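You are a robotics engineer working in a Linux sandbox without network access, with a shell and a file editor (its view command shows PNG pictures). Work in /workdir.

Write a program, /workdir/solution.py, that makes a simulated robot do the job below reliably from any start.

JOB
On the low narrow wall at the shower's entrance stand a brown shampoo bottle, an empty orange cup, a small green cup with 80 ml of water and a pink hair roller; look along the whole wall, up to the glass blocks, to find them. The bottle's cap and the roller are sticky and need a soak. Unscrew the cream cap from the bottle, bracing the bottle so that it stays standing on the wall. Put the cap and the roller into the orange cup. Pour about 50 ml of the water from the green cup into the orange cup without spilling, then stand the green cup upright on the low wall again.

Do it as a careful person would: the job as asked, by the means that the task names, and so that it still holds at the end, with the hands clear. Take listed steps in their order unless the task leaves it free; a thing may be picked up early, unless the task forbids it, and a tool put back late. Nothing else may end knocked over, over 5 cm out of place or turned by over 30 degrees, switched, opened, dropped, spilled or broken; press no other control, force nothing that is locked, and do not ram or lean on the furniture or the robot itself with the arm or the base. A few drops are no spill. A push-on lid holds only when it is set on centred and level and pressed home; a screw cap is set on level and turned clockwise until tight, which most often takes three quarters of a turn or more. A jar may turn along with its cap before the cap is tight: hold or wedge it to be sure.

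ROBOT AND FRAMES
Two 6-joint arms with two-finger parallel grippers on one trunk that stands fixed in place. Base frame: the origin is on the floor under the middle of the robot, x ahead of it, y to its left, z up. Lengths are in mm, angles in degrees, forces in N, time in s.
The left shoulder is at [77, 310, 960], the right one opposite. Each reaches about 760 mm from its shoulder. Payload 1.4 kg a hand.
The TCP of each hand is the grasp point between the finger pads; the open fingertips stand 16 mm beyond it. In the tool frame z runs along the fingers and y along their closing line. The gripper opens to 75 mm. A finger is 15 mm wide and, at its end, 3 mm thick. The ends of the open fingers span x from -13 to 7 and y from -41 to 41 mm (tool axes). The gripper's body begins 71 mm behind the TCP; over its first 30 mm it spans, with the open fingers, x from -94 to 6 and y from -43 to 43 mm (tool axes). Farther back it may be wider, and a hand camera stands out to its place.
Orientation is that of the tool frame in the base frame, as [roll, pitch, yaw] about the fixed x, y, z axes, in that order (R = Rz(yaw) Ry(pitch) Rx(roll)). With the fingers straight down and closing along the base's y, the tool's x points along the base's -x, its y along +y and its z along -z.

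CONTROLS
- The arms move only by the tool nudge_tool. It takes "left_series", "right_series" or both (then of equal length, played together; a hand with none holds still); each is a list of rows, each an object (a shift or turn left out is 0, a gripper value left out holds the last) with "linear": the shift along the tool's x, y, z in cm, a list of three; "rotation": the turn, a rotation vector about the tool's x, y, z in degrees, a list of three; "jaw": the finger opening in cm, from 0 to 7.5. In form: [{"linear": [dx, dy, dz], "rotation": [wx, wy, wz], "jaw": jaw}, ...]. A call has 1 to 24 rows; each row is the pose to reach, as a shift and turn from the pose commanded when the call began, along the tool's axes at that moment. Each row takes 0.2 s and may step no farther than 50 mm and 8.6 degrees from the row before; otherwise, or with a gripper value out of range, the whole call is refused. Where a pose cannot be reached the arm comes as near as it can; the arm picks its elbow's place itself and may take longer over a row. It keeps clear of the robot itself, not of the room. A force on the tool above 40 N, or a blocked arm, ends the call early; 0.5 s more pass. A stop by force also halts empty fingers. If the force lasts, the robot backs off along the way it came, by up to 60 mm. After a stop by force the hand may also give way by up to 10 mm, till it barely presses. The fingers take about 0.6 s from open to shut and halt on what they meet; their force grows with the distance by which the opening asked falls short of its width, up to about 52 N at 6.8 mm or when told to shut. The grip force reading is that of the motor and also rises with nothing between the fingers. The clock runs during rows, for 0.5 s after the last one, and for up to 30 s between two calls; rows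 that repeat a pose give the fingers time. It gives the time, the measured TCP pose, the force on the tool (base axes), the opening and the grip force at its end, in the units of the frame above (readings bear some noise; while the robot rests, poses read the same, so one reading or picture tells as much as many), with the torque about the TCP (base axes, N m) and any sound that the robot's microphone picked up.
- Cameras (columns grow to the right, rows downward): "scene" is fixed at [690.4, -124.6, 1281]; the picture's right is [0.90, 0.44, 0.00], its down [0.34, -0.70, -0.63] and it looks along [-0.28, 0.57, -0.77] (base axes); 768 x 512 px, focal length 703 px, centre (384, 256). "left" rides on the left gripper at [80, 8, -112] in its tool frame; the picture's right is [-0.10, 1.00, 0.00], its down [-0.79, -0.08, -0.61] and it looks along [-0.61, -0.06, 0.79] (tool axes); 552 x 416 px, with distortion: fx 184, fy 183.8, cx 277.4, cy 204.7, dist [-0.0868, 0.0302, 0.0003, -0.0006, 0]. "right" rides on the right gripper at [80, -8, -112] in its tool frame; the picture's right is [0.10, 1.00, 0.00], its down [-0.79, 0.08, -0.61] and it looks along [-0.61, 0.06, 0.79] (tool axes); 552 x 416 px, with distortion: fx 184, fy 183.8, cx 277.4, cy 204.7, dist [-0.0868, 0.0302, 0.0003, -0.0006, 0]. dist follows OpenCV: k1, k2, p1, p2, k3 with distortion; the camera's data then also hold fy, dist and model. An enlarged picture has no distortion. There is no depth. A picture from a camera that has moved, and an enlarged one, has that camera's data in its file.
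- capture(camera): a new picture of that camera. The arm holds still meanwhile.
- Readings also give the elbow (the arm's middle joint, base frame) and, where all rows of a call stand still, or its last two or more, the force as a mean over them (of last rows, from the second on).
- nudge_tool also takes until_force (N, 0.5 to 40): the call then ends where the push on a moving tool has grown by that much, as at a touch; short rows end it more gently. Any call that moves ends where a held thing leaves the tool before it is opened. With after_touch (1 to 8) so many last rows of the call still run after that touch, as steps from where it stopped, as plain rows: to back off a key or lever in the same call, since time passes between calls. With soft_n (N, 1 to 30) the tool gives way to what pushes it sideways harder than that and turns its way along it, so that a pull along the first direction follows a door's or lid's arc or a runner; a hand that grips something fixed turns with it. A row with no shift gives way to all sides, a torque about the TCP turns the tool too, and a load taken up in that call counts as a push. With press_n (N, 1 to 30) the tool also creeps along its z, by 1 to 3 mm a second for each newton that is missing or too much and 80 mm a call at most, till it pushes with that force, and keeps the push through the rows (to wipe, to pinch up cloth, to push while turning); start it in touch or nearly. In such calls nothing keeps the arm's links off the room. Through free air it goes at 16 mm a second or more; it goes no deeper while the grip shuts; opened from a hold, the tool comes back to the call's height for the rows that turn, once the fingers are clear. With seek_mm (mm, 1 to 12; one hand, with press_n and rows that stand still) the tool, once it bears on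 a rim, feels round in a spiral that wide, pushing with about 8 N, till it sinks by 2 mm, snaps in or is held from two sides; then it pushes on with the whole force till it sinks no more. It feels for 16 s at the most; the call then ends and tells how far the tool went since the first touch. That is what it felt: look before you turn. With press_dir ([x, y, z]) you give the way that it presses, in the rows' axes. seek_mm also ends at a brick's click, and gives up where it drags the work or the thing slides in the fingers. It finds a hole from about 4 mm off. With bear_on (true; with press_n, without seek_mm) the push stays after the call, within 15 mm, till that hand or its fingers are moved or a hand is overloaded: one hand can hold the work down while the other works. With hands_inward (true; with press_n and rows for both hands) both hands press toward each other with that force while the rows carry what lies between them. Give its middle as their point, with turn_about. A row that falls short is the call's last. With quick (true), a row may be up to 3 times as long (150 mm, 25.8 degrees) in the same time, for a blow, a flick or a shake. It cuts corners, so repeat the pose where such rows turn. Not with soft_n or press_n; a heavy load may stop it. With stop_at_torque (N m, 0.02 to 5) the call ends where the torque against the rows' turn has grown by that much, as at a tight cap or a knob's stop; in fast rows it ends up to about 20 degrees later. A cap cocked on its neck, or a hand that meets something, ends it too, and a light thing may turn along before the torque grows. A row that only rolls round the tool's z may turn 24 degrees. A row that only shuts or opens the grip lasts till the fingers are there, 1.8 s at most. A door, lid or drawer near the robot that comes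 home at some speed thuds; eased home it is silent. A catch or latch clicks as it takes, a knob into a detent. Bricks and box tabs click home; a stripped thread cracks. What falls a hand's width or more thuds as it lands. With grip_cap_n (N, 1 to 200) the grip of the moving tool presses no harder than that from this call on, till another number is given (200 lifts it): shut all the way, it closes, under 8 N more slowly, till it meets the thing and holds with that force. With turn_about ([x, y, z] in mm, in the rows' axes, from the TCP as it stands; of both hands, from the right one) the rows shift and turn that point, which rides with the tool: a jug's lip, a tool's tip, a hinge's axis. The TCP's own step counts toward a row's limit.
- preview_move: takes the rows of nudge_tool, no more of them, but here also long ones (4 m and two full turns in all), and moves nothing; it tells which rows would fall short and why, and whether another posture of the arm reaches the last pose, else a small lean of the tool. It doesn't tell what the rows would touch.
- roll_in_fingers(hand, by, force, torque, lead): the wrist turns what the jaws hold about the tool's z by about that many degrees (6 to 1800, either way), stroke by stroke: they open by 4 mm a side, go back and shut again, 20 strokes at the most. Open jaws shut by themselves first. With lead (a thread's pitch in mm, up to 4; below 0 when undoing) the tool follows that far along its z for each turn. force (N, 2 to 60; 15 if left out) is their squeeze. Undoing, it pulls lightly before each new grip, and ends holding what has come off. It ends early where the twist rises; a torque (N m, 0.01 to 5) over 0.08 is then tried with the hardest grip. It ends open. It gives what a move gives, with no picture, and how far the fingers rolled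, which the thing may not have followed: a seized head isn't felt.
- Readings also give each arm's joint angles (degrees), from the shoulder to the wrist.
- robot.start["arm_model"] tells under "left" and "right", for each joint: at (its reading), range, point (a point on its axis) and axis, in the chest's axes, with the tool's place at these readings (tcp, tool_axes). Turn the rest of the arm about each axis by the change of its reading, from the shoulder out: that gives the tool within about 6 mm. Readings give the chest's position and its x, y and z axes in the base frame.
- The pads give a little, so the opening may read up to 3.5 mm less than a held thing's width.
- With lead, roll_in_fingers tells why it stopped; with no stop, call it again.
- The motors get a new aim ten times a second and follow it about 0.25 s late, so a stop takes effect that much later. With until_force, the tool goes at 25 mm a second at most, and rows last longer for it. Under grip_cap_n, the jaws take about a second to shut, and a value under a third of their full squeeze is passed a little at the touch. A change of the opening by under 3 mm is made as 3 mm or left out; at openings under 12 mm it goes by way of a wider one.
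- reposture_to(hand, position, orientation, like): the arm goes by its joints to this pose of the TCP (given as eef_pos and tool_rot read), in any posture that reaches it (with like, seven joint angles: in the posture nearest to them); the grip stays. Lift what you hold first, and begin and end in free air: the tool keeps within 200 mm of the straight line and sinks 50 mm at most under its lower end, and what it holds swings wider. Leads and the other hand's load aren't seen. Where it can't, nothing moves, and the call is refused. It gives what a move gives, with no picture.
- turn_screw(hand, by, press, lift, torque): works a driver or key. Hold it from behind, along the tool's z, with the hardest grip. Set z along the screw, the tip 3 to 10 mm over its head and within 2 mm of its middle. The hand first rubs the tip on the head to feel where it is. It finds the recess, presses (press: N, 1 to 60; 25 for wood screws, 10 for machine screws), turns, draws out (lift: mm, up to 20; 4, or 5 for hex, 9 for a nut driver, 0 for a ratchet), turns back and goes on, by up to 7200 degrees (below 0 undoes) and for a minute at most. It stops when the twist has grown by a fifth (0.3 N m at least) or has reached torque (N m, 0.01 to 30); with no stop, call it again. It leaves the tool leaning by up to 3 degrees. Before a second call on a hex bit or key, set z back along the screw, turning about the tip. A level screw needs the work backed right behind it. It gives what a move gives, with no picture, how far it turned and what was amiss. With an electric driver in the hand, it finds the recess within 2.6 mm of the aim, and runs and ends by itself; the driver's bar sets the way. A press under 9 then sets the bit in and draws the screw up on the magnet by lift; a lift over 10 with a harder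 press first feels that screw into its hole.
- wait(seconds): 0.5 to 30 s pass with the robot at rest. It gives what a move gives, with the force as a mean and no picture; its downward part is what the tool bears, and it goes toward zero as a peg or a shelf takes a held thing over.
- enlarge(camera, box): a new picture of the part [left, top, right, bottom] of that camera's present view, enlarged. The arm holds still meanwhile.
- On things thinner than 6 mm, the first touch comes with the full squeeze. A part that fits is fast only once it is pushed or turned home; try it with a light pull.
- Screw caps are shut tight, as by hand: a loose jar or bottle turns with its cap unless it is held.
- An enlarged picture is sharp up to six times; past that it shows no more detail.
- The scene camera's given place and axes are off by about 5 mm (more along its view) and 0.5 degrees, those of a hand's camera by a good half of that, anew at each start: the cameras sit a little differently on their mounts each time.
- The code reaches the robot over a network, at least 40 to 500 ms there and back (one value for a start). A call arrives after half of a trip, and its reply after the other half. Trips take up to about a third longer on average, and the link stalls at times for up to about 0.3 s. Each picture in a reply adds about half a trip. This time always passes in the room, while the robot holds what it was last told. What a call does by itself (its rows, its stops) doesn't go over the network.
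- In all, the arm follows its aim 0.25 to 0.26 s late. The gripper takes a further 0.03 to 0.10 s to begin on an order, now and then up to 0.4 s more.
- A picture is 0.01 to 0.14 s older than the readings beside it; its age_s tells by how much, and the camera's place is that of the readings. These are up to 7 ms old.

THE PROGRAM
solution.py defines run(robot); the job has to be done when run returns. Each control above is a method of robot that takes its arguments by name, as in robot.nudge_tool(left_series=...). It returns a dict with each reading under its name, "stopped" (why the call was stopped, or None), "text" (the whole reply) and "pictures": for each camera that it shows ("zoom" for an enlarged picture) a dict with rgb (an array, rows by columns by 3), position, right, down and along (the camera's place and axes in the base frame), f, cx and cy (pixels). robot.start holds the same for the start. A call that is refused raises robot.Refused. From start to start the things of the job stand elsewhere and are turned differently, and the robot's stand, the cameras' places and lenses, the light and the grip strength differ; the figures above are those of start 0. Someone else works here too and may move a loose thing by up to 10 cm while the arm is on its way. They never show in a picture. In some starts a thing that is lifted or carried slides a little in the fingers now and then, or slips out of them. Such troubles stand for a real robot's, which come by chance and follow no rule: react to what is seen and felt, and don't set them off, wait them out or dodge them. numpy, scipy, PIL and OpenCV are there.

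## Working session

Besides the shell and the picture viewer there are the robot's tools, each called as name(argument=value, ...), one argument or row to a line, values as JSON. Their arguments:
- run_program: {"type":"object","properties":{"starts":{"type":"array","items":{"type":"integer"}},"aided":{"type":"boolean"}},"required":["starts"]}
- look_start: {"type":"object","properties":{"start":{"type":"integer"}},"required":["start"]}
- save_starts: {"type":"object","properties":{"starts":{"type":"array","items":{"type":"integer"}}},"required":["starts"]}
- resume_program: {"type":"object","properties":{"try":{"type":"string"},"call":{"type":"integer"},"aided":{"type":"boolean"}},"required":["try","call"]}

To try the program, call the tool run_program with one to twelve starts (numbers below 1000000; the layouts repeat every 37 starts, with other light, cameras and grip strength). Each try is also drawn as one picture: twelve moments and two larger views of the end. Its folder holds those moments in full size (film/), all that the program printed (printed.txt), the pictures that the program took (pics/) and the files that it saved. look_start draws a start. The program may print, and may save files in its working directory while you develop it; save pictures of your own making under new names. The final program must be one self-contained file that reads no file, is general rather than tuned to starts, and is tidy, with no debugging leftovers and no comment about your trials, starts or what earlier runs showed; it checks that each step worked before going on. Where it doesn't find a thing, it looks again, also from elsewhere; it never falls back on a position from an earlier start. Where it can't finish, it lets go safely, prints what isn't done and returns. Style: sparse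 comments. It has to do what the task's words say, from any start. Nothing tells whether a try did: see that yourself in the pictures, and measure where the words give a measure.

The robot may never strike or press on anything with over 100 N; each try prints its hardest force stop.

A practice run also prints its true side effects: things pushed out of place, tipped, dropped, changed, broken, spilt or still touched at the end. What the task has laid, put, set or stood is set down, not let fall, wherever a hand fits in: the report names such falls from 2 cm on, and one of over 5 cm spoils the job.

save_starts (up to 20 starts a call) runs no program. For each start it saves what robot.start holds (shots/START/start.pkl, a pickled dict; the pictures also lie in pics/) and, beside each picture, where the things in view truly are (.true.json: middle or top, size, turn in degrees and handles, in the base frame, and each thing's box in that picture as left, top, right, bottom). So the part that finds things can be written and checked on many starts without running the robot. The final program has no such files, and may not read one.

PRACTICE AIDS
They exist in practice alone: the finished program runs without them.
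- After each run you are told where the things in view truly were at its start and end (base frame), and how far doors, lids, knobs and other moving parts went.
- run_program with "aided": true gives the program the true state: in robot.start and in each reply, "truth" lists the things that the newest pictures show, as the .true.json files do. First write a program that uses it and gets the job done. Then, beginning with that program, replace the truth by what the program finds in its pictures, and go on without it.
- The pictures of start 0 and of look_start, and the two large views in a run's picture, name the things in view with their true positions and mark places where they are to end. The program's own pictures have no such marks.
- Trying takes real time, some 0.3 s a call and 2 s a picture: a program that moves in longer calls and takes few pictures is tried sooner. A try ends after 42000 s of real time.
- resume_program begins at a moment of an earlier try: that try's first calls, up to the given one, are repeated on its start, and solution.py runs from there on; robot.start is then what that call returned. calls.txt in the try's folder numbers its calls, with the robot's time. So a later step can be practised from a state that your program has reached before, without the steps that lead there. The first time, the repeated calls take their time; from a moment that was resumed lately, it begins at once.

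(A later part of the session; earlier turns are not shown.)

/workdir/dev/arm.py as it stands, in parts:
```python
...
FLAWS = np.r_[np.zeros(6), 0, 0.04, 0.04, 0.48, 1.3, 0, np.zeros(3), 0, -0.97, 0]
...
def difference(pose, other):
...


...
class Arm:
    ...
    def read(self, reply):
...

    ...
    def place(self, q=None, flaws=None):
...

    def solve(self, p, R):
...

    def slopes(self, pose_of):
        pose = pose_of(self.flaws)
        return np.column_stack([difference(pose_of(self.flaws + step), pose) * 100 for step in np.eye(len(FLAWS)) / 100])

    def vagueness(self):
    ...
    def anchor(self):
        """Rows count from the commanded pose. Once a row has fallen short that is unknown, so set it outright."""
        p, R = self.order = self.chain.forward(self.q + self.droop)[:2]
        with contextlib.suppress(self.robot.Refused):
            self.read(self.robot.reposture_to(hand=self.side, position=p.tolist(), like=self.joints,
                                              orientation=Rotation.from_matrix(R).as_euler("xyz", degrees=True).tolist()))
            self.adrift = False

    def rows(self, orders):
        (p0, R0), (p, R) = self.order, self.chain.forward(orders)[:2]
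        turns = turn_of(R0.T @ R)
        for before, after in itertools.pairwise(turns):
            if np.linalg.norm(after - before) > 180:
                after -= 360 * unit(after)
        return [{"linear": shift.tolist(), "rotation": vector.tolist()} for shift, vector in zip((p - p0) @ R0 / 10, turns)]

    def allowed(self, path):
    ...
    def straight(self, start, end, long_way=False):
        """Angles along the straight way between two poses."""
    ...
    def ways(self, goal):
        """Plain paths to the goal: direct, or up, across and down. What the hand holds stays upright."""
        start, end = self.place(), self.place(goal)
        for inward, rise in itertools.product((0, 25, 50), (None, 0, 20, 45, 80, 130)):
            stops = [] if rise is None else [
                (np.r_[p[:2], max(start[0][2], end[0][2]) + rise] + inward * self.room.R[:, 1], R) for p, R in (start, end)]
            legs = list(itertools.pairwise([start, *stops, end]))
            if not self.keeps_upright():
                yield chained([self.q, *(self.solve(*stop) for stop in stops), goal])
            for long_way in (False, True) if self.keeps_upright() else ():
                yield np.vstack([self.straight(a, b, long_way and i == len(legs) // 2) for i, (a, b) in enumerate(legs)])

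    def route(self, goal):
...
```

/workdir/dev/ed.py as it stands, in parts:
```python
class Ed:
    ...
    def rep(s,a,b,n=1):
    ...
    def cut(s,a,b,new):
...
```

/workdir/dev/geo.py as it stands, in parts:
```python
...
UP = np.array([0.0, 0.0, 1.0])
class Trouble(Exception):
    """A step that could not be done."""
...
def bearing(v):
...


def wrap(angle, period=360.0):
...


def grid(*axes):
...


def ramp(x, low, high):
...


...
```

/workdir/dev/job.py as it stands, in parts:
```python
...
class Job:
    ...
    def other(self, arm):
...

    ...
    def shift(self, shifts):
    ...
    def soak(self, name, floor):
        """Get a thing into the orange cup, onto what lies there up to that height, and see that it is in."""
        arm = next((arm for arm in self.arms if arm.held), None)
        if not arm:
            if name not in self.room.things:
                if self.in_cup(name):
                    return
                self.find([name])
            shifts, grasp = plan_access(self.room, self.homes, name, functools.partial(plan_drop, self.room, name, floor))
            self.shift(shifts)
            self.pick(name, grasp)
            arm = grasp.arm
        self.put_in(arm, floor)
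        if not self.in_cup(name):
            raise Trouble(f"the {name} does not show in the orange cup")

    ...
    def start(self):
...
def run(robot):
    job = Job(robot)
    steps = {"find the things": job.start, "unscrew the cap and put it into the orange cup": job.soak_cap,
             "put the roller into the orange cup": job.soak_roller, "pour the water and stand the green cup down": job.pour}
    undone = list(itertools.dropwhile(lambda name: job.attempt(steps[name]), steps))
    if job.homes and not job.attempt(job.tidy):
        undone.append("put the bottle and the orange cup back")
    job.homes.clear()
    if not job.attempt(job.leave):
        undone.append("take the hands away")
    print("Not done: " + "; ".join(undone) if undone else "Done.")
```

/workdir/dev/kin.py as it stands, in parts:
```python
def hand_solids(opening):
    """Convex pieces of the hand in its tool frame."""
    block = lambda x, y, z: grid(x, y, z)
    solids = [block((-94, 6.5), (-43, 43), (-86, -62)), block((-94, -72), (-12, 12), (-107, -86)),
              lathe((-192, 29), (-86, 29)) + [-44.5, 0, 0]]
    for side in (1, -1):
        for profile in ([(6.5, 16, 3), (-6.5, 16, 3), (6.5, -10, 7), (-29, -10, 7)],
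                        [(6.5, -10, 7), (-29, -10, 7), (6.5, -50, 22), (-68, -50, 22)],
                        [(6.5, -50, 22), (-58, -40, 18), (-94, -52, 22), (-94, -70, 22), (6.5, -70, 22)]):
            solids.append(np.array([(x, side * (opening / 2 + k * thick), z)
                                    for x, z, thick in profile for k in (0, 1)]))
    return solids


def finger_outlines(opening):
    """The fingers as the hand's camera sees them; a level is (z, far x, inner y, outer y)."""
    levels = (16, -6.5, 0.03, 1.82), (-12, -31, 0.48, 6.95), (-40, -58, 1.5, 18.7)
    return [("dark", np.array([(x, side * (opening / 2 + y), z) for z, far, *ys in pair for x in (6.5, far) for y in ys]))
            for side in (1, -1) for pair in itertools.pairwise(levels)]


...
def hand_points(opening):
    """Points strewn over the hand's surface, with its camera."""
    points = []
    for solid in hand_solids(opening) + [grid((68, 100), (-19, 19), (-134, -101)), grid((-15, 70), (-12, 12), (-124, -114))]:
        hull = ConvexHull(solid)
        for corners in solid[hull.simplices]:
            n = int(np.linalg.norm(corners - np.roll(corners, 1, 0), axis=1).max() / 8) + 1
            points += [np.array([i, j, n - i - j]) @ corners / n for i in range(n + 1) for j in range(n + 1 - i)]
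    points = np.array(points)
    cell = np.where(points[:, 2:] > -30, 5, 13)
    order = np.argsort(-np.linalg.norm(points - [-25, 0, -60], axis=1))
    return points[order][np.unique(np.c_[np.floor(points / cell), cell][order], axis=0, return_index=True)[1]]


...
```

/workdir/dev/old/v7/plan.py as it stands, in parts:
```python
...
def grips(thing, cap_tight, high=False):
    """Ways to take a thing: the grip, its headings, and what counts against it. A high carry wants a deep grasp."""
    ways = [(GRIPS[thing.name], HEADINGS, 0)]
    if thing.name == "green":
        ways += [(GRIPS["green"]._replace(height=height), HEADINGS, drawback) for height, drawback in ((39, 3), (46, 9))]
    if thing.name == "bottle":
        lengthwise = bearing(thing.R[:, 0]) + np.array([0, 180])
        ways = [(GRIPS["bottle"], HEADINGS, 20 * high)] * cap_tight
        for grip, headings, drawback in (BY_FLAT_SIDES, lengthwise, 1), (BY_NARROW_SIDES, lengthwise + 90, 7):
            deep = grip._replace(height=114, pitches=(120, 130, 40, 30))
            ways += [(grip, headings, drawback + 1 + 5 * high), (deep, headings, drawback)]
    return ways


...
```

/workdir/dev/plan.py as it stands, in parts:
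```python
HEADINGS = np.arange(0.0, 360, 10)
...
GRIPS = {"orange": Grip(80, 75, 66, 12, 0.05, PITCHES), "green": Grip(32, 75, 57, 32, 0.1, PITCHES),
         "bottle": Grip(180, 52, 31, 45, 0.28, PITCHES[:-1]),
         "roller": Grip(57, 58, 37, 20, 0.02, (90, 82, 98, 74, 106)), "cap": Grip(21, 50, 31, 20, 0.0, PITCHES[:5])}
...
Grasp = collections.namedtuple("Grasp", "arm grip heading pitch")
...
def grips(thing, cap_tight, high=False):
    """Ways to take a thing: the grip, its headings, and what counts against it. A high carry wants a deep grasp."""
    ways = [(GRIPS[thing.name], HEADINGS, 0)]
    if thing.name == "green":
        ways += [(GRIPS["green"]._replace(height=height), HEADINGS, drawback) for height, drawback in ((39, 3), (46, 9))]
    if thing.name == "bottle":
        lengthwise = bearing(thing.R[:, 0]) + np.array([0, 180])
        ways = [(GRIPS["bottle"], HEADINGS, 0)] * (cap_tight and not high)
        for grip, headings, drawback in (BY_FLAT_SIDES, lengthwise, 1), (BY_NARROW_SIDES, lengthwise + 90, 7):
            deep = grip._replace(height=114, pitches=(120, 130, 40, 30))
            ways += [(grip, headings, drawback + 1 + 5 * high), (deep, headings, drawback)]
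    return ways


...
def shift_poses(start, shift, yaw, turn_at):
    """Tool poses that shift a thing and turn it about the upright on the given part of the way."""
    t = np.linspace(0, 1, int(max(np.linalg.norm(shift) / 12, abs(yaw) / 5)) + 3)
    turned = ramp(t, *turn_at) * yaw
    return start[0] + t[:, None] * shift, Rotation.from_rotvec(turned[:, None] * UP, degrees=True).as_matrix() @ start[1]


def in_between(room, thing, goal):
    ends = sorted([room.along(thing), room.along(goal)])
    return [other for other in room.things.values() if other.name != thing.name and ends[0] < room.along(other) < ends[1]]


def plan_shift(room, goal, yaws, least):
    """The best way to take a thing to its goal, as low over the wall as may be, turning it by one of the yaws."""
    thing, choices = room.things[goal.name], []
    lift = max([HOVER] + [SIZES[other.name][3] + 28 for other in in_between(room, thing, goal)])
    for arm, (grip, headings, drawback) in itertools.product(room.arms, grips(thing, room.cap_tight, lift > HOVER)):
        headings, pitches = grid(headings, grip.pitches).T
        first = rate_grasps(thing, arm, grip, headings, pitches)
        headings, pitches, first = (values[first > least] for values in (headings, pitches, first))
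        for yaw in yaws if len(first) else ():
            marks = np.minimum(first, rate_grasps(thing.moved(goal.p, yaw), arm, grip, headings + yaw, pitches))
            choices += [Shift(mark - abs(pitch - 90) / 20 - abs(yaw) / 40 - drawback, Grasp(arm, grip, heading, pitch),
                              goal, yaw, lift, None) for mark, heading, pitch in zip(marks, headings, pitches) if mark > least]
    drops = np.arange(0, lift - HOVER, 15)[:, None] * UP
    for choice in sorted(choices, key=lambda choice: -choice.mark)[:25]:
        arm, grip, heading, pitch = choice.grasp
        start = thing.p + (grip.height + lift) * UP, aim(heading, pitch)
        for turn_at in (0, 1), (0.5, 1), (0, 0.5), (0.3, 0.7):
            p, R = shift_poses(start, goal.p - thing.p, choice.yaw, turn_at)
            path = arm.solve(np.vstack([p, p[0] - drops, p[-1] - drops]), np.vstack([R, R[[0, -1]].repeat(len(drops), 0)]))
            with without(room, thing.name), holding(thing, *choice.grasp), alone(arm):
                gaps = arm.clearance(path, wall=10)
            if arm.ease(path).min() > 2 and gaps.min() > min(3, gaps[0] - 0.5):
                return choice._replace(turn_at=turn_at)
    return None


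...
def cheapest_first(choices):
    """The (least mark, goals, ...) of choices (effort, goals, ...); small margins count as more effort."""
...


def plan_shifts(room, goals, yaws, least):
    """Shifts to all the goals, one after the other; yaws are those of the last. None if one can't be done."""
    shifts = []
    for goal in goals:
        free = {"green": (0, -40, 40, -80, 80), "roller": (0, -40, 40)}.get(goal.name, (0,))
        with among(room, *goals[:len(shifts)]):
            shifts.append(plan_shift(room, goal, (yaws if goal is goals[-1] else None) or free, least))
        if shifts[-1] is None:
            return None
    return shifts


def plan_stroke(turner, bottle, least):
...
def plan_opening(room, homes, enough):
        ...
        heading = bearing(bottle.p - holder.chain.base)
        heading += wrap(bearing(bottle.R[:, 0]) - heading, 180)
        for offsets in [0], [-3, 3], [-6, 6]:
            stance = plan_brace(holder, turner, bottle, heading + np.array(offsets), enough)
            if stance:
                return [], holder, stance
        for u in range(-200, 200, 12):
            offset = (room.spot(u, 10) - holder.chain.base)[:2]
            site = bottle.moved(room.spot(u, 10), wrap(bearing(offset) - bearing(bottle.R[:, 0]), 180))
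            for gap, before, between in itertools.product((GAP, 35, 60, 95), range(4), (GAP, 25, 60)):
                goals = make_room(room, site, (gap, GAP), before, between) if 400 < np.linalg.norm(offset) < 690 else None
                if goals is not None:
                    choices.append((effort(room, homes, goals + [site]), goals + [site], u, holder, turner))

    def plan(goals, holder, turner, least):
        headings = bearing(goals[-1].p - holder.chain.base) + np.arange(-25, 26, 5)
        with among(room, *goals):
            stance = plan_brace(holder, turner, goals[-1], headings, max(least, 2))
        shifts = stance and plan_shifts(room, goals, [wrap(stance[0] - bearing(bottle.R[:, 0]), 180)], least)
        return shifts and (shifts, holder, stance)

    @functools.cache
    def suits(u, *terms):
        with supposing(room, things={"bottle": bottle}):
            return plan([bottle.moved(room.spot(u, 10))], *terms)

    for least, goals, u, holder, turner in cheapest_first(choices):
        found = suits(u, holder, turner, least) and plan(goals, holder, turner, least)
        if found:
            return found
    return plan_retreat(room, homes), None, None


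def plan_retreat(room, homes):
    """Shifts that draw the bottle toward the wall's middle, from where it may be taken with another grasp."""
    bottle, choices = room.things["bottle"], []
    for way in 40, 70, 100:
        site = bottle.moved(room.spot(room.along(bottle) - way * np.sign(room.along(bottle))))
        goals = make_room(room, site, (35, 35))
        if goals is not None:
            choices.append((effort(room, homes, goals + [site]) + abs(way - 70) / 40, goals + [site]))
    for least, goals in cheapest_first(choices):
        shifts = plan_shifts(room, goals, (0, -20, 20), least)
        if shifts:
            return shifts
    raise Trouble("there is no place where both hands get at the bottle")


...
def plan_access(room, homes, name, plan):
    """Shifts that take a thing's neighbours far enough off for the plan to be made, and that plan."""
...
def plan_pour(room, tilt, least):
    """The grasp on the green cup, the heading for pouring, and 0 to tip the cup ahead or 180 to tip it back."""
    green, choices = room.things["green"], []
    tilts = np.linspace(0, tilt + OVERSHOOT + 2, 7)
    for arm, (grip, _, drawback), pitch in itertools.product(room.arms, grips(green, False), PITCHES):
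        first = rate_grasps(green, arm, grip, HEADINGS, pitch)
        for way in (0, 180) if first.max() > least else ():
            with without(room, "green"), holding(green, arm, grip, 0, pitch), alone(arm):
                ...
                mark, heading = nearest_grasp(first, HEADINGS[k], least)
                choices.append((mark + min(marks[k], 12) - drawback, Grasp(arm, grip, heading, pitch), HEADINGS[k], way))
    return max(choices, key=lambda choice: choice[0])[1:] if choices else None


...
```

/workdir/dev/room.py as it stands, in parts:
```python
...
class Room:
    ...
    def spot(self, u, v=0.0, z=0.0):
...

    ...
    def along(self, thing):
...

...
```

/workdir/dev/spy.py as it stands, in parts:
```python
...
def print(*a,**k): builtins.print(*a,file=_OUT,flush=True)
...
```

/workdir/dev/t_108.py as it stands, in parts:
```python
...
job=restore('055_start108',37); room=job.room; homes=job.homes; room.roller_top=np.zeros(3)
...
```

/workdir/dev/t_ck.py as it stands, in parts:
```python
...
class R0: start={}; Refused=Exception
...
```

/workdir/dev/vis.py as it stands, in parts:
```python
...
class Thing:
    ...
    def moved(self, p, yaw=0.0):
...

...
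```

```bash
cd /workdir/dev; export OMP_NUM_THREADS=1 OPENBLAS_NUM_THREADS=1; cat > /tmp/e.py <<'P'
from ed import Ed
with Ed('plan.py') as e:
    e.rep('ways = [(GRIPS["bottle"], HEADINGS, 0)] * (cap_tight and not high)','ways = [(GRIPS["bottle"], HEADINGS, 20 * high)] * cap_tight')
    e.cut('''    for least, goals, u, holder, turner in cheapest_first(choices):''','''def plan_retreat''','''    found = next(filter(None, (suits(u, *arms, least) and plan(goals, *arms, least)
                               for least, goals, u, *arms in cheapest_first(choices))), None)
    cramped = not found or found[0][-1].mark < 0 and room.along(bottle) > 190
    retreat = cramped and plan_retreat(room, homes)
    if not (found or retreat):
        raise Trouble("there is no place where both hands get at the bottle")
    return (retreat, None, None) if retreat else found


''')
    e.rep('''            return shifts
    raise Trouble("there is no place where both hands get at the bottle")
''','''            return shifts
    return []
''')
    e.rep('''        ways += [(GRIPS["green"]._replace(height=height), HEADINGS, drawback) for height, drawback in ((39, 3), (46, 9))]
''','''        ways += [(GRIPS["green"]._replace(height=z), HEADINGS, drawback) for z, drawback in ((39, 3), (46, 9))]
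''')
    e.rep('''    turned = ramp(t, *turn_at) * yaw
    return start[0] + t[:, None] * shift, Rotation.from_rotvec(turned[:, None] * UP, degrees=True).as_matrix() @ start[1]
''','''    turns = Rotation.from_rotvec(ramp(t, *turn_at)[:, None] * yaw * UP, degrees=True).as_matrix()
    return start[0] + t[:, None] * shift, turns @ start[1]
''')
    e.rep('''    ends = sorted([room.along(thing), room.along(goal)])
    return [other for other in room.things.values() if other.name != thing.name and ends[0] < room.along(other) < ends[1]]
''','''    low, high = sorted([room.along(thing), room.along(goal)])
    return [other for other in room.things.values() if other.name != thing.name and low < room.along(other) < high]
''')
    e.rep('''                              goal, yaw, lift, None) for mark, heading, pitch in zip(marks, headings, pitches) if mark > least]
''','''                              goal, yaw, lift, None)
                        for mark, heading, pitch in zip(marks, headings, pitches) if mark > least]
''')
    e.rep('''            path = arm.solve(np.vstack([p, p[0] - drops, p[-1] - drops]), np.vstack([R, R[[0, -1]].repeat(len(drops), 0)]))
''','''            path = arm.solve(np.vstack([p, p[0] - drops, p[-1] - drops]),
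                             np.vstack([R, R[[0, -1]].repeat(len(drops), 0)]))
''')
    e.rep('''            site = bottle.moved(room.spot(u, 10), wrap(bearing(offset) - bearing(bottle.R[:, 0]), 180))
''','''            if not 400 < np.linalg.norm(offset) < 690:
                continue
            site = bottle.moved(room.spot(u, 10), wrap(bearing(offset) - bearing(bottle.R[:, 0]), 180))
''')
    e.rep(''' if 400 < np.linalg.norm(offset) < 690 else None''','')
    e.rep('''                choices.append((mark + min(marks[k], 12) - drawback, Grasp(arm, grip, heading, pitch), HEADINGS[k], way))
''','''                mark += min(marks[k], 12) - drawback
                choices.append((mark, Grasp(arm, grip, heading, pitch), HEADINGS[k], way))
''')
with Ed('kin.py') as e:
    e.rep('''    return [("dark", np.array([(x, side * (opening / 2 + y), z) for z, far, *ys in pair for x in (6.5, far) for y in ys]))
''','''    return [("dark", np.array([(x, side * (opening / 2 + y), z)
                               for z, far, *ys in pair for x in (6.5, far) for y in ys]))
''')
    e.rep('''    points = []
    for solid in hand_solids(opening) + [grid((68, 100), (-19, 19), (-134, -101)), grid((-15, 70), (-12, 12), (-124, -114))]:
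''','''    points, camera = [], [grid((68, 100), (-19, 19), (-134, -101)), grid((-15, 70), (-12, 12), (-124, -114))]
    for solid in hand_solids(opening) + camera:
''')
    e.rep('''    block = lambda x, y, z: grid(x, y, z)
    solids = [block((-94, 6.5), (-43, 43), (-86, -62)), block((-94, -72), (-12, 12), (-107, -86)),''','''    solids = [grid((-94, 6.5), (-43, 43), (-86, -62)), grid((-94, -72), (-12, 12), (-107, -86)),''')
with Ed('arm.py') as e:
    e.rep('''        pose = pose_of(self.flaws)
        return np.column_stack([difference(pose_of(self.flaws + step), pose) * 100 for step in np.eye(len(FLAWS)) / 100])
''','''        pose, steps = pose_of(self.flaws), np.eye(len(FLAWS)) / 100
        return np.column_stack([difference(pose_of(self.flaws + step), pose) * 100 for step in steps])
''')
    e.rep('''        with contextlib.suppress(self.robot.Refused):
            self.read(self.robot.reposture_to(hand=self.side, position=p.tolist(), like=self.joints,
                                              orientation=Rotation.from_matrix(R).as_euler("xyz", degrees=True).tolist()))
''','''        angles = Rotation.from_matrix(R).as_euler("xyz", degrees=True).tolist()
        with contextlib.suppress(self.robot.Refused):
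            self.read(self.robot.reposture_to(hand=self.side, position=p.tolist(), orientation=angles, like=self.joints))
'''.replace('self.read(self.robot.reposture_to(hand=self.side, position=p.tolist(), orientation=angles, like=self.joints))','reply = self.robot.reposture_to(hand=self.side, position=p.tolist(), orientation=angles, like=self.joints)\n            self.read(reply)'))
    e.rep('''        return [{"linear": shift.tolist(), "rotation": vector.tolist()} for shift, vector in zip((p - p0) @ R0 / 10, turns)]
''','''        shifts = (p - p0) @ R0 / 10
        return [{"linear": shift.tolist(), "rotation": vector.tolist()} for shift, vector in zip(shifts, turns)]
''')
    e.rep('''        start, end = self.place(), self.place(goal)
        for inward, rise''','''        start, end = self.place(), self.place(goal)
        top = max(start[0][2], end[0][2])
        for inward, rise''')
    e.rep('np.r_[p[:2], max(start[0][2], end[0][2]) + rise]','np.r_[p[:2], top + rise]')
    e.rep('''                yield np.vstack([self.straight(a, b, long_way and i == len(legs) // 2) for i, (a, b) in enumerate(legs)])
''','''                yield np.vstack([self.straight(*leg, long_way and i == len(legs) // 2) for i, leg in enumerate(legs)])
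''')
with Ed('job.py') as e:
    e.rep('''            shifts, grasp = plan_access(self.room, self.homes, name, functools.partial(plan_drop, self.room, name, floor))
''','''            plan = functools.partial(plan_drop, self.room, name, floor)
            shifts, grasp = plan_access(self.room, self.homes, name, plan)
''')
    e.rep('''    steps = {"find the things": job.start, "unscrew the cap and put it into the orange cup": job.soak_cap,
             "put the roller into the orange cup": job.soak_roller, "pour the water and stand the green cup down": job.pour}
''','''    steps = {"find the things": job.start,
             "unscrew the cap and put it into the orange cup": job.soak_cap,
             "put the roller into the orange cup": job.soak_roller,
             "pour the water and stand the green cup down": job.pour}
''')
P
PYTHONPATH=. python3 /tmp/e.py; awk 'length>120{print FILENAME":"FNR": "length}' geo.py vis.py fit.py kin.py room.py arm.py plan.py job.py; ./mk.sh spy.py e8.py; (SEED=1 timeout 500 python3 t_all.py 0 34 33 > /tmp/a2.txt 2>&1; timeout 300 python3 t_108.py >> /tmp/a2.txt 2>&1 ) & timeout 500 python3 t_all.py 0 9 20 16; wait; cat /tmp/a2.txt
```

```text
0 b210>140 l31h180/40/40 m8; RETREAT g-15>25 l57h39/310/50 m14; o-127>-50 l66h80/80/90 m17; b140>-128 l68h136/46/50 LIFT m-1; BRACE r 80 15 122  b-128>175 l68h136/-10/50 LIFT m-1; ROL l37h57/0/74 o-50>-89 l66h80/80/90 m17; POUR l57h32/310/30 300 0 40s
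9 r-126>-183 l37h57/230/90 m20; o-34>-119 l66h80/310/90 m17; g52>-45 l57h39/80/90 m16; b207>28 l31h180/270/130 m18; BRACE r 71 20 120  b28>207 l41h132/-109/130 m8; ROL l37h57/260/74 POUR l57h32/250/50 250 0 g-45>41 l57h39/60/90 m17; o-119>-34 l66h80/310/90 m17; 18s
20 g95>50 r57h32/280/90 m9; b205>124 r41h114/53/40 m15; BRACE r 10 20 80  b124>205 r41h114/10/30 m12; ROL r37h57/80/74 POUR r57h32/350/90 330 180 27s
16 r-146>-205 r37h57/280/98 m20; b188>-152 r41h114/78/40 LIFT m5; BRACE l -89 15 110  b-152>188 r41h114/91/40 LIFT m5; ROL r37h57/50/74 POUR r57h32/80/50 80 0 75s
0 b210>140 l31h180/40/40 m9; RETREAT g-15>25 l57h39/310/50 m14; o-127>-50 l66h80/60/90 m17; b140>-128 l68h136/46/50 LIFT m-0; BRACE r 80 15 122  b-128>184 l68h136/-10/50 LIFT m-7; ROL l37h57/0/74 o-50>-89 l66h80/60/90 m17; POUR l57h32/310/30 310 0 41s
34 b209>124 l31h180/250/130 m8; BRACE r 76 15 122  b124>194 l68h114/346/120 m-0; ROL l37h57/250/74 POUR l57h32/20/60 40 0 14s
33 r-111>-136 r37h57/120/90 m20; o4>-72 r66h80/20/90 m17; g115>3 l57h46/340/30 m-6; b210>64 r31h180/40/40 m7; BRACE l -61 20 80  b64>195 r41h132/119/40 m8; ROL r37h57/260/106 POUR r57h32/80/90 90 180 g3>78 r57h39/30/70 m5; o-72>4 r66h80/20/90 m17; 24s
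64.2790892124176 None None
 b210>140 y0 l31h180/270/130 m16
32.05360269546509 right (np.float64(73.22859280310303), np.float64(20.0), np.float64(80.0), np.float64(20.0))
 g26>-9 y40 l57h32/20/90 m14
 b140>64 y54 l31h180/320/90 m18
0.6167001724243164 right (np.float64(73.22859280310303), np.float64(20.0), np.float64(80.0), np.float64(20.0))
 b64>175 y-44 l68h136/343/110 m-3
2.7684719562530518 False
```

```bash
cd /workdir/dev; mkdir -p old/v8; cp geo.py vis.py fit.py kin.py room.py arm.py plan.py job.py old/v8/; ./mk.sh; cp ../solution.py old/v8/solution.py; wc -l ../solution.py; grep -nE "open\(|pickle|truth|SPY" ../solution.py
```

```text
2081 ../solution.py
```

run_program(
  starts=[222,256,255,236,201,205,227,231,244,251],
)

```text
start 222: the program ran to its end; ended at 836 s after 438 calls; force stops 0; side effects: none; picture: runs/060_start222/film.png
truly, at the start (base frame, mm): shampoo bottle middle [654.0, 463.0, 521.0], turned -44.0 degrees; shampoo bottle cap middle [654.0, 463.0, 615.0], turned -44.0 degrees; rinsing cup middle [426.0, 214.0, 488.0], turned -45.0 degrees; heated roller middle [363.0, 179.0, 470.0], turned 24.0 degrees; dosing cup middle [513.0, 286.0, 470.0], turned 142.0 degrees; shower ledge top [516.0, 305.0, 440.0], turned -45.0 degrees; washing machine soap drawer middle [475.0, -325.0, 770.0], slid to 0.0 (shut 0.0, open 200.0); washing machine program dial middle [283.0, -389.0, 776.0], turned to -0.0 degrees (shut 0.0, open 315.0)
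truly, at the end (base frame, mm): shampoo bottle middle [636.0, 431.0, 521.0], turned -171.0 degrees; shampoo bottle cap middle [636.0, 431.0, 615.0], turned -171.0 degrees; rinsing cup middle [429.0, 214.0, 488.0], turned -45.0 degrees; heated roller middle [363.0, 179.0, 470.0], turned 24.0 degrees; dosing cup middle [540.0, 317.0, 470.0], turned 143.0 degrees; shower ledge top [516.0, 305.0, 440.0], turned -45.0 degrees; washing machine program dial middle [283.0, -389.0, 776.0], turned to -0.0 degrees (shut 0.0, open 315.0); washing machine soap drawer middle [475.0, -325.0, 770.0], slid to 0.0 (shut 0.0, open 200.0)
truly, parts that move: washing machine soap drawer slides from 0 (shut) to 200 (open) mm: 0 at the start, 0 to 0 on the way, 0 at the end; washing machine program dial turns from 0 (shut) to 315 (open) degrees: -0 at the start, -0 to -0 on the way, -0 at the end; washing machine power button slides from 0 (shut) to 2 (open) mm: -0 at the start, -0 to -0 on the way, -0 at the end; washing machine start button slides from 0 (shut) to 2 (open) mm: -0 at the start, -0 to -0 on the way, -0 at the end
Trouble: moved: bottle
Trouble: moved: bottle
Trouble: moved: bottle
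Trouble: moved: bottle
Trouble: moved: bottle
Trouble: moved: bottle
Blocked: the left arm was stopped: stopped in row 7 (left hand): the held thing left the tool; the commanded pose is now the measured one
Not done: unscrew the cap and put it into the orange cup; put the roller into the orange cup; pour the water and stand the green cup down

start 256: the program ran to its end; ended at 838 s after 436 calls; force stops 0; side effects: none; picture: runs/060_start256/film.png
truly, at the start (base frame, mm): shampoo bottle middle [359.0, 289.0, 521.0], turned 21.0 degrees; shampoo bottle cap middle [359.0, 289.0, 615.0], turned 20.0 degrees; rinsing cup middle [359.0, -3.0, 488.0], turned -177.0 degrees; heated roller middle [355.0, -76.0, 470.0], turned 42.0 degrees; dosing cup middle [339.0, 106.0, 470.0], turned -172.0 degrees; shower ledge top [350.0, 80.0, 440.0], turned 0.0 degrees
truly, at the end (base frame, mm): shampoo bottle middle [362.0, 251.0, 521.0], turned 31.0 degrees; shampoo bottle cap middle [361.0, -11.0, 458.0], turned -34.0 degrees; rinsing cup middle [359.0, -3.0, 488.0], turned -176.0 degrees; heated roller middle [358.0, 5.0, 497.0], turned 38.0 degrees; dosing cup middle [357.0, 67.0, 470.0], turned -89.0 degrees; shower ledge top [350.0, 80.0, 440.0], turned 0.0 degrees
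truly, parts that move: washing machine program dial turns from 0 (shut) to 315 (open) degrees: -0 at the start, -0 to -0 on the way, -0 at the end; washing machine soap drawer slides from 0 (shut) to 200 (open) mm: 0 at the start, 0 to 0 on the way, 0 at the end
Done.

start 255: the program ran to its end; ended at 1006 s after 607 calls; force stops 0; side effects: none; picture: runs/060_start255/film.png
truly, at the start (base frame, mm): shampoo bottle middle [546.0, 77.0, 521.0], turned -134.0 degrees; shampoo bottle cap middle [546.0, 77.0, 615.0], turned -134.0 degrees; rinsing cup middle [406.0, -75.0, 488.0], turned 126.0 degrees; heated roller middle [342.0, -173.0, 470.0], turned 93.0 degrees; dosing cup middle [502.0, -14.0, 470.0], turned -130.0 degrees; shower ledge top [410.0, -84.0, 440.0], turned -45.0 degrees
truly, at the end (base frame, mm): shampoo bottle middle [534.0, 46.0, 521.0], turned -136.0 degrees; shampoo bottle cap middle [405.0, -72.0, 458.0], turned 132.0 degrees; rinsing cup middle [413.0, -74.0, 488.0], turned 128.0 degrees; heated roller middle [418.0, -75.0, 497.0], turned 86.0 degrees; dosing cup middle [475.0, -34.0, 470.0], turned -177.0 degrees; shower ledge top [410.0, -84.0, 440.0], turned -45.0 degrees; washing machine soap drawer middle [369.0, -715.0, 770.0], slid to 0.0 (shut 0.0, open 200.0)
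truly, parts that move: washing machine soap drawer slides from 0 (shut) to 200 (open) mm: 0 at the start, 0 to 0 on the way, 0 at the end; washing machine program dial turns from 0 (shut) to 315 (open) degrees: -0 at the start, -0 to -0 on the way, -0 at the end
Done.

start 236: the program ran to its end; ended at 659 s after 387 calls; force stops 0; side effects: none; picture: runs/060_start236/film.png
truly, at the start (base frame, mm): shampoo bottle middle [369.0, 398.0, 521.0], turned -87.0 degrees; shampoo bottle cap middle [369.0, 398.0, 615.0], turned -87.0 degrees; rinsing cup middle [354.0, 100.0, 488.0], turned 102.0 degrees; heated roller middle [352.0, 26.0, 470.0], turned 1.0 degrees; dosing cup middle [345.0, 196.0, 470.0], turned -174.0 degrees; shower ledge top [350.0, 230.0, 440.0], turned 0.0 degrees
truly, at the end (base frame, mm): shampoo bottle middle [359.0, 397.0, 521.0], turned -84.0 degrees; shampoo bottle cap middle [352.0, 92.0, 458.0], turned 122.0 degrees; rinsing cup middle [352.0, 101.0, 488.0], turned 102.0 degrees; heated roller middle [354.0, 107.0, 497.0], turned 9.0 degrees; dosing cup middle [355.0, 199.0, 470.0], turned -174.0 degrees; shower ledge top [350.0, 230.0, 440.0], turned 0.0 degrees; washing machine program dial middle [675.0, -425.0, 776.0], turned to -0.0 degrees (shut 0.0, open 315.0); washing machine power button middle [683.0, -580.0, 760.0], slid to -0.0 (shut 0.0, open 2.0)
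truly, parts that move: washing machine program dial turns from 0 (shut) to 315 (open) degrees: -0 at the start, -0 to -0 on the way, -0 at the end; washing machine soap drawer slides from 0 (shut) to 200 (open) mm: 0 at the start, 0 to 0 on the way, 0 at the end; washing machine power button slides from 0 (shut) to 2 (open) mm: -0 at the start, -0 to -0 on the way, -0 at the end
Done.

start 201: the program ran to its end; ended at 717 s after 448 calls; force stops 0; side effects: none; picture: runs/060_start201/film.png
truly, at the start (base frame, mm): shampoo bottle middle [544.0, 48.0, 521.0], turned -102.0 degrees; shampoo bottle cap middle [544.0, 48.0, 615.0], turned -102.0 degrees; rinsing cup middle [361.0, -131.0, 488.0], turned 38.0 degrees; heated roller middle [318.0, -198.0, 470.0], turned -44.0 degrees; dosing cup middle [482.0, -31.0, 470.0], turned 39.0 degrees; shower ledge top [410.0, -84.0, 440.0], turned -45.0 degrees
truly, at the end (base frame, mm): shampoo bottle middle [531.0, 38.0, 521.0], turned -101.0 degrees; shampoo bottle cap middle [366.0, -124.0, 458.0], turned -80.0 degrees; rinsing cup middle [361.0, -131.0, 488.0], turned 39.0 degrees; heated roller middle [357.0, -136.0, 497.0], turned -44.0 degrees; dosing cup middle [426.0, -67.0, 470.0], turned -40.0 degrees; shower ledge top [410.0, -84.0, 440.0], turned -45.0 degrees; washing machine soap drawer middle [369.0, -715.0, 770.0], slid to 0.0 (shut 0.0, open 200.0)
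truly, parts that move: washing machine soap drawer slides from 0 (shut) to 200 (open) mm: 0 at the start, 0 to 0 on the way, 0 at the end; washing machine program dial turns from 0 (shut) to 315 (open) degrees: -0 at the start, -0 to -0 on the way, -0 at the end
Done.

start 205: the program ran to its end; ended at 737 s after 478 calls; force stops 0; side effects: none; picture: runs/060_start205/film.png
truly, at the start (base frame, mm): shampoo bottle middle [535.0, 9.0, 521.0], turned 53.0 degrees; shampoo bottle cap middle [535.0, 9.0, 615.0], turned 52.0 degrees; rinsing cup middle [351.0, -140.0, 488.0], turned 130.0 degrees; heated roller middle [243.0, -235.0, 470.0], turned -151.0 degrees; dosing cup middle [448.0, -59.0, 470.0], turned -173.0 degrees; shower ledge top [374.0, -120.0, 440.0], turned -45.0 degrees; soup cup middle [37.0, 729.0, 736.0], turned 27.0 degrees; vanity upper right drawer middle [44.0, 541.0, 490.0], slid to 0.0 (shut 0.0, open 370.0)
truly, at the end (base frame, mm): shampoo bottle middle [519.0, 10.0, 521.0], turned 55.0 degrees; shampoo bottle cap middle [354.0, -134.0, 459.0], turned -35.0 degrees; rinsing cup middle [350.0, -141.0, 488.0], turned 130.0 degrees; heated roller middle [351.0, -145.0, 498.0], turned -147.0 degrees; dosing cup middle [408.0, -93.0, 470.0], turned -91.0 degrees; shower ledge top [374.0, -120.0, 440.0], turned -45.0 degrees
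truly, parts that move: vanity upper right drawer slides from 0 (shut) to 370 (open) mm: 0 at the start, 0 to 0 on the way, 0 at the end
Trouble: moved: roller
Done.

start 227: the program ran to its end; ended at 857 s after 565 calls; force stops 0; side effects: none; picture: runs/060_start227/film.png
truly, at the start (base frame, mm): shampoo bottle middle [342.0, 306.0, 521.0], turned -111.0 degrees; shampoo bottle cap middle [342.0, 306.0, 615.0], turned -111.0 degrees; rinsing cup middle [360.0, 100.0, 488.0], turned -170.0 degrees; heated roller middle [335.0, -57.0, 470.0], turned -66.0 degrees; dosing cup middle [362.0, 215.0, 470.0], turned 175.0 degrees; shower ledge top [350.0, 130.0, 440.0], turned 0.0 degrees
truly, at the end (base frame, mm): shampoo bottle middle [344.0, 304.0, 521.0], turned -111.0 degrees; shampoo bottle cap middle [369.0, 102.0, 457.0], turned 135.0 degrees; rinsing cup middle [362.0, 96.0, 488.0], turned -169.0 degrees; heated roller middle [356.0, 92.0, 497.0], turned -56.0 degrees; dosing cup middle [363.0, 173.0, 470.0], turned -145.0 degrees
truly, parts that move: washing machine program dial turns from 0 (shut) to 315 (open) degrees: -0 at the start, -0 to -0 on the way, -0 at the end; washing machine soap drawer slides from 0 (shut) to 200 (open) mm: 0 at the start, 0 to 0 on the way, 0 at the end
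Done.

start 231: the program ran to its end; ended at 1102 s after 617 calls; force stops 0; side effects: none; picture: runs/060_start231/film.png
truly, at the start (base frame, mm): shampoo bottle middle [339.0, 387.0, 521.0], turned -109.0 degrees; shampoo bottle cap middle [339.0, 387.0, 615.0], turned -109.0 degrees; rinsing cup middle [350.0, 146.0, 488.0], turned 0.0 degrees; heated roller middle [366.0, 54.0, 470.0], turned 143.0 degrees; dosing cup middle [345.0, 232.0, 470.0], turned 30.0 degrees; shower ledge top [350.0, 180.0, 440.0], turned 0.0 degrees
truly, at the end (base frame, mm): shampoo bottle middle [347.0, 388.0, 521.0], turned -108.0 degrees; shampoo bottle cap middle [359.0, 148.0, 458.0], turned 173.0 degrees; rinsing cup middle [350.0, 147.0, 488.0], turned 0.0 degrees; heated roller middle [343.0, 148.0, 497.0], turned 147.0 degrees; dosing cup middle [365.0, 220.0, 470.0], turned 34.0 degrees; shower ledge top [350.0, 180.0, 440.0], turned 0.0 degrees; washing machine program dial middle [675.0, -475.0, 776.0], turned to -0.0 degrees (shut 0.0, open 315.0)
truly, parts that move: washing machine program dial turns from 0 (shut) to 315 (open) degrees: -0 at the start, -0 to -0 on the way, -0 at the end; washing machine soap drawer slides from 0 (shut) to 200 (open) mm: 0 at the start, 0 to 0 on the way, 0 at the end
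Done.

start 244: the program ran to its end; ended at 820 s after 543 calls; force stops 0; side effects: none; picture: runs/060_start244/film.png
truly, at the start (base frame, mm): shampoo bottle middle [343.0, 360.0, 521.0], turned -119.0 degrees; shampoo bottle cap middle [343.0, 360.0, 615.0], turned -120.0 degrees; rinsing cup middle [350.0, 126.0, 488.0], turned 0.0 degrees; heated roller middle [348.0, 0.0, 470.0], turned 152.0 degrees; dosing cup middle [339.0, 266.0, 470.0], turned -157.0 degrees; shower ledge top [350.0, 180.0, 440.0], turned 0.0 degrees
truly, at the end (base frame, mm): shampoo bottle middle [350.0, 357.0, 521.0], turned -116.0 degrees; shampoo bottle cap middle [347.0, 122.0, 458.0], turned 128.0 degrees; rinsing cup middle [355.0, 126.0, 488.0], turned -1.0 degrees; heated roller middle [358.0, 133.0, 497.0], turned 156.0 degrees; dosing cup middle [367.0, 199.0, 470.0], turned -77.0 degrees; shower ledge top [350.0, 180.0, 440.0], turned 0.0 degrees; washing machine program dial middle [675.0, -475.0, 776.0], turned to -0.0 degrees (shut 0.0, open 315.0)
truly, parts that move: washing machine soap drawer slides from 0 (shut) to 200 (open) mm: 0 at the start, 0 to 0 on the way, 0 at the end; washing machine program dial turns from 0 (shut) to 315 (open) degrees: -0 at the start, -0 to -0 on the way, -0 at the end
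Done.

start 251: the program ran to its end; ended at 665 s after 402 calls; force stops 0; side effects: none; picture: runs/060_start251/film.png
truly, at the start (base frame, mm): shampoo bottle middle [363.0, 206.0, 521.0], turned -105.0 degrees; shampoo bottle cap middle [363.0, 206.0, 615.0], turned -105.0 degrees; rinsing cup middle [346.0, -34.0, 488.0], turned 70.0 degrees; heated roller middle [360.0, -114.0, 470.0], turned -21.0 degrees; dosing cup middle [333.0, 63.0, 470.0], turned 92.0 degrees; shower ledge top [350.0, 80.0, 440.0], turned 0.0 degrees
truly, at the end (base frame, mm): shampoo bottle middle [360.0, 204.0, 521.0], turned -103.0 degrees; shampoo bottle cap middle [343.0, -40.0, 458.0], turned 135.0 degrees; rinsing cup middle [346.0, -34.0, 488.0], turned 70.0 degrees; heated roller middle [353.0, -34.0, 498.0], turned -12.0 degrees; dosing cup middle [361.0, 75.0, 470.0], turned 71.0 degrees; shower ledge top [350.0, 80.0, 440.0], turned 0.0 degrees
truly, parts that move: washing machine soap drawer slides from 0 (shut) to 200 (open) mm: 0 at the start, 0 to 0 on the way, 0 at the end; washing machine program dial turns from 0 (shut) to 315 (open) degrees: -0 at the start, -0 to -0 on the way, -0 at the end
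Done.
```

```bash
cd /workdir/runs/060_start222; cat printed.txt | cut -c1-200 | head -20; ls pics | wc -l; ls pics | head -8; cat pics/$(ls pics | grep json | sed -n 30p); awk '{printf "%s:%s:%s ", $1, int($2), substr($4,1,3)}' calls.txt | fold -w 220 | head -40
```

```text
Trouble: moved: bottle
Trouble: moved: bottle
Trouble: moved: bottle
Trouble: moved: bottle
Trouble: moved: bottle
Trouble: moved: bottle
Blocked: the left arm was stopped: stopped in row 7 (left hand): the held thing left the tool; the commanded pose is now the measured one
Not done: unscrew the cap and put it into the orange cup; put the roller into the orange cup; pour the water and stand the green cup down
250
000_left.json
000_left.png
000_right.json
000_right.png
000_scene.json
000_scene.png
001_scene.json
001_scene.png
{"position": [201.4, -666.3, 1271.9], "right": [0.9764, -0.2158, 0.0], "down": [-0.1137, -0.5147, -0.8498], "along": [0.1834, 0.8298, -0.5271], "f": 1314.3, "cx": 299.0, "cy": 127.1, "age_s": 0.111}1:0:cap 2:2:enl 3:3:enl 4:4:enl 5:5:pre 6:9:nud 7:12:nud 8:13:enl 9:13:enl 10:15:pre 11:18:nud 12:18:cap 13:19:enl 14:21:pre 15:25:nud 16:29:nud 17:33:nud 18:34:enl 19:34:enl 20:36:pre 21:40:nud 22:45:nud 23:45:enl 24:46
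:enl 25:48:pre 26:53:nud 27:58:nud 28:59:pre 29:64:nud 30:64:enl 31:65:enl 32:66:pre 33:71:nud 34:76:nud 35:76:enl 36:77:enl 37:93:nud 38:93:pre 39:99:nud 40:99:enl 41:100:enl 42:101:pre 43:104:nud 44:104:enl 45:106:nud 
46:107:nud 47:108:enl 48:110:nud 49:112:nud 50:113:nud 51:113:enl 52:116:nud 53:116:enl 54:118:nud 55:119:nud 56:121:nud 57:122:nud 58:123:nud 59:125:nud 60:127:nud 61:129:nud 62:130:nud 63:131:nud 64:132:nud 65:133:enl 
66:137:nud 67:137:enl 68:139:nud 69:139:enl 70:141:nud 71:143:nud 72:144:nud 73:146:nud 74:148:nud 75:150:nud 76:152:nud 77:152:pre 78:155:nud 79:156:enl 80:156:enl 81:170:nud 82:171:pre 83:175:nud 84:179:nud 85:179:enl 
86:180:enl 87:181:pre 88:185:nud 89:186:enl 90:188:nud 91:188:enl 92:191:nud 93:192:nud 94:193:enl 95:195:nud 96:196:enl 97:198:nud 98:199:nud 99:200:nud 100:203:nud 101:205:nud 102:206:nud 103:207:nud 104:208:nud 105:20
9:enl 106:212:nud 107:212:enl 108:215:nud 109:216:nud 110:217:nud 111:219:nud 112:219:enl 113:221:nud 114:223:nud 115:224:nud 116:225:nud 117:227:nud 118:228:nud 119:230:nud 120:232:nud 121:234:nud 122:235:pre 123:238:nu
d 124:238:enl 125:239:enl 126:241:nud 127:241:pre 128:247:nud 129:252:nud 130:253:enl 131:254:enl 132:255:pre 133:258:nud 134:258:enl 135:260:nud 136:260:enl 137:264:nud 138:265:nud 139:266:nud 140:267:nud 141:268:enl 14
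2:270:nud 143:272:nud 144:273:nud 145:274:nud 146:276:nud 147:276:enl 148:278:nud 149:279:nud 150:281:nud 151:283:nud 152:285:nud 153:286:nud 154:287:enl 155:291:nud 156:291:enl 157:293:nud 158:295:nud 159:296:nud 160:29
7:nud 161:298:enl 162:300:nud 163:301:nud 164:303:nud 165:304:nud 166:307:nud 167:309:nud 168:309:pre 169:312:nud 170:312:enl 171:313:enl 172:315:nud 173:316:pre 174:320:nud 175:320:enl 176:321:enl 177:322:pre 178:324:nu
d 179:324:enl 180:326:nud 181:327:enl 182:330:nud 183:330:enl 184:333:nud 185:333:enl 186:335:nud 187:336:nud 188:338:nud 189:340:nud 190:341:nud 191:343:nud 192:344:nud 193:345:nud 194:346:enl 195:351:nud 196:357:nud 19
7:362:nud 198:362:enl 199:367:nud 200:370:nud 201:372:nud 202:373:nud 203:373:enl 204:375:nud 205:377:nud 206:378:nud 207:379:nud 208:381:nud 209:382:nud 210:384:nud 211:385:nud 212:386:nud 213:388:nud 214:391:nud 215:39
2:nud 216:393:pre 217:396:nud 218:396:enl 219:397:enl 220:400:pre 221:404:nud 222:408:nud 223:410:nud 224:410:pre 225:416:nud 226:421:nud 227:422:enl 228:423:enl 229:424:pre 230:426:nud 231:427:enl 232:430:wai 233:430:en
l 234:431:pre 235:437:nud 236:442:nud 237:442:enl 238:446:nud 239:446:pre 240:451:nud 241:456:nud 242:456:enl 243:458:enl 244:459:pre 245:462:nud 246:462:enl 247:465:wai 248:465:enl 249:467:pre 250:472:nud 251:477:nud 25
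2:478:enl 253:481:nud 254:482:pre 255:486:nud 256:491:nud 257:491:enl 258:493:enl 259:494:pre 260:497:nud 261:497:enl 262:500:wai 263:501:enl 264:502:pre 265:507:nud 266:513:nud 267:513:enl 268:517:nud 269:517:pre 270:52
2:nud 271:527:nud 272:527:enl 273:528:enl 274:529:pre 275:532:nud 276:532:enl 277:535:wai 278:536:enl 279:537:pre 280:542:nud 281:547:nud 282:548:enl 283:552:nud 284:552:pre 285:557:nud 286:561:nud 287:562:enl 288:563:en
l 289:564:pre 290:567:nud 291:567:enl 292:570:wai 293:570:enl 294:572:pre 295:577:nud 296:582:nud 297:583:enl 298:586:nud 299:586:pre 300:591:nud 301:596:nud 302:596:enl 303:597:enl 304:598:pre 305:600:nud 306:601:enl 30
7:604:wai 308:604:enl 309:605:pre 310:610:nud 311:616:nud 312:616:enl 313:619:nud 314:620:pre 315:624:nud 316:628:nud 317:629:enl 318:629:enl 319:630:pre 320:632:nud 321:632:enl 322:634:nud 323:634:enl 324:637:nud 325:63
9:nud 326:639:enl 327:642:nud 328:643:nud 329:644:nud 330:646:nud 331:647:nud 332:647:enl 333:649:nud 334:652:nud 335:653:nud 336:655:nud 337:655:enl 338:659:nud 339:661:wai 340:661:enl 341:663:nud 342:664:pre 343:669:nu
d 344:670:enl 345:673:nud 346:673:pre 347:678:nud 348:682:nud 349:683:enl 350:684:enl 351:685:pre 352:686:nud 353:687:enl 354:689:nud 355:690:nud 356:691:nud 357:692:enl 358:694:nud 359:696:nud 360:696:enl 361:699:nud 36
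2:699:enl 363:701:nud 364:703:nud 365:705:nud 366:706:nud 367:708:nud 368:708:enl 369:713:nud 370:719:nud 371:724:nud 372:729:nud 373:730:enl 374:734:nud 375:737:nud 376:738:nud 377:740:nud 378:741:nud 379:741:enl 380:74
3:nud 381:745:nud 382:746:nud 383:748:nud 384:750:nud 385:752:nud 386:752:pre 387:756:nud 388:756:enl 389:757:enl 390:759:nud 391:760:pre 392:764:nud 393:768:nud 394:768:enl 395:769:enl 396:770:pre 397:773:nud 398:773:en
l 399:775:nud 400:776:enl 401:779:nud 402:780:nud 403:780:enl 404:783:nud 405:784:nud 406:785:nud 407:787:nud 408:788:nud 409:788:enl 410:790:nud 411:791:nud 412:793:nud 413:794:nud 414:795:nud 415:798:nud 416:800:nud 41
7:801:nud 418:801:enl 419:806:nud 420:806:enl 421:808:nud 422:809:nud 423:811:nud 424:812:nud 425:812:enl 426:814:nud 427:816:nud 428:818:nud 429:821:nud 430:822:nud 431:823:pre 432:826:nud 433:826:enl 434:827:enl 435:82
8:pre 436:832:nud 437:835:nud 438:836:enl 
```

View /workdir/runs/060_start222/film.png

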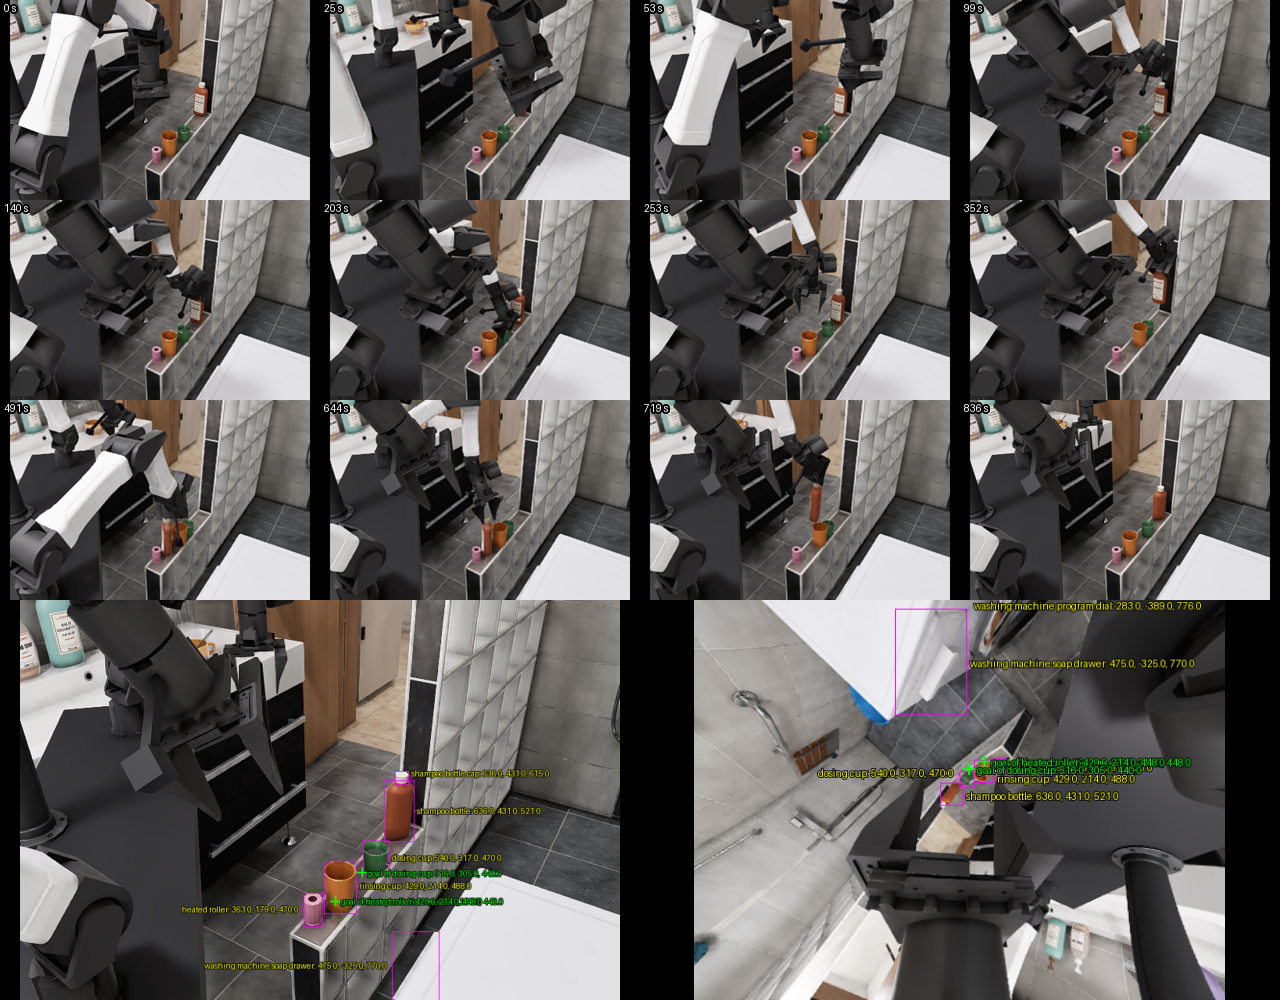

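```bash
cd /workdir/runs/060_start222; python3 - <<'P'
import glob,cv2,numpy as np,json
calls=[int(l.split()[0]) for l in open('calls.txt') if l.split()[3] in('enlarge','capture')]
fs=[f for f in sorted(glob.glob('pics/*.png')) if not f.startswith('pics/000')]
print(len(calls),len(fs)); M=dict(zip(calls,fs)); print({c:M[c][5:8] for c in calls if 215<c<265})
ims=[cv2.resize(cv2.imread(M[c]),(600,400)) for c in (219,227,231,237,242,246)]
cv2.imwrite('/tmp/p.png',np.vstack([np.hstack(ims[:3]),np.hstack(ims[3:])]))
P
```

```text
122 122
{218: '256', 219: '257', 227: '266', 228: '267', 231: '270', 233: '272', 237: '277', 242: '282', 243: '283', 246: '286', 248: '288', 252: '293', 257: '299', 258: '300', 261: '303', 263: '305'}
```

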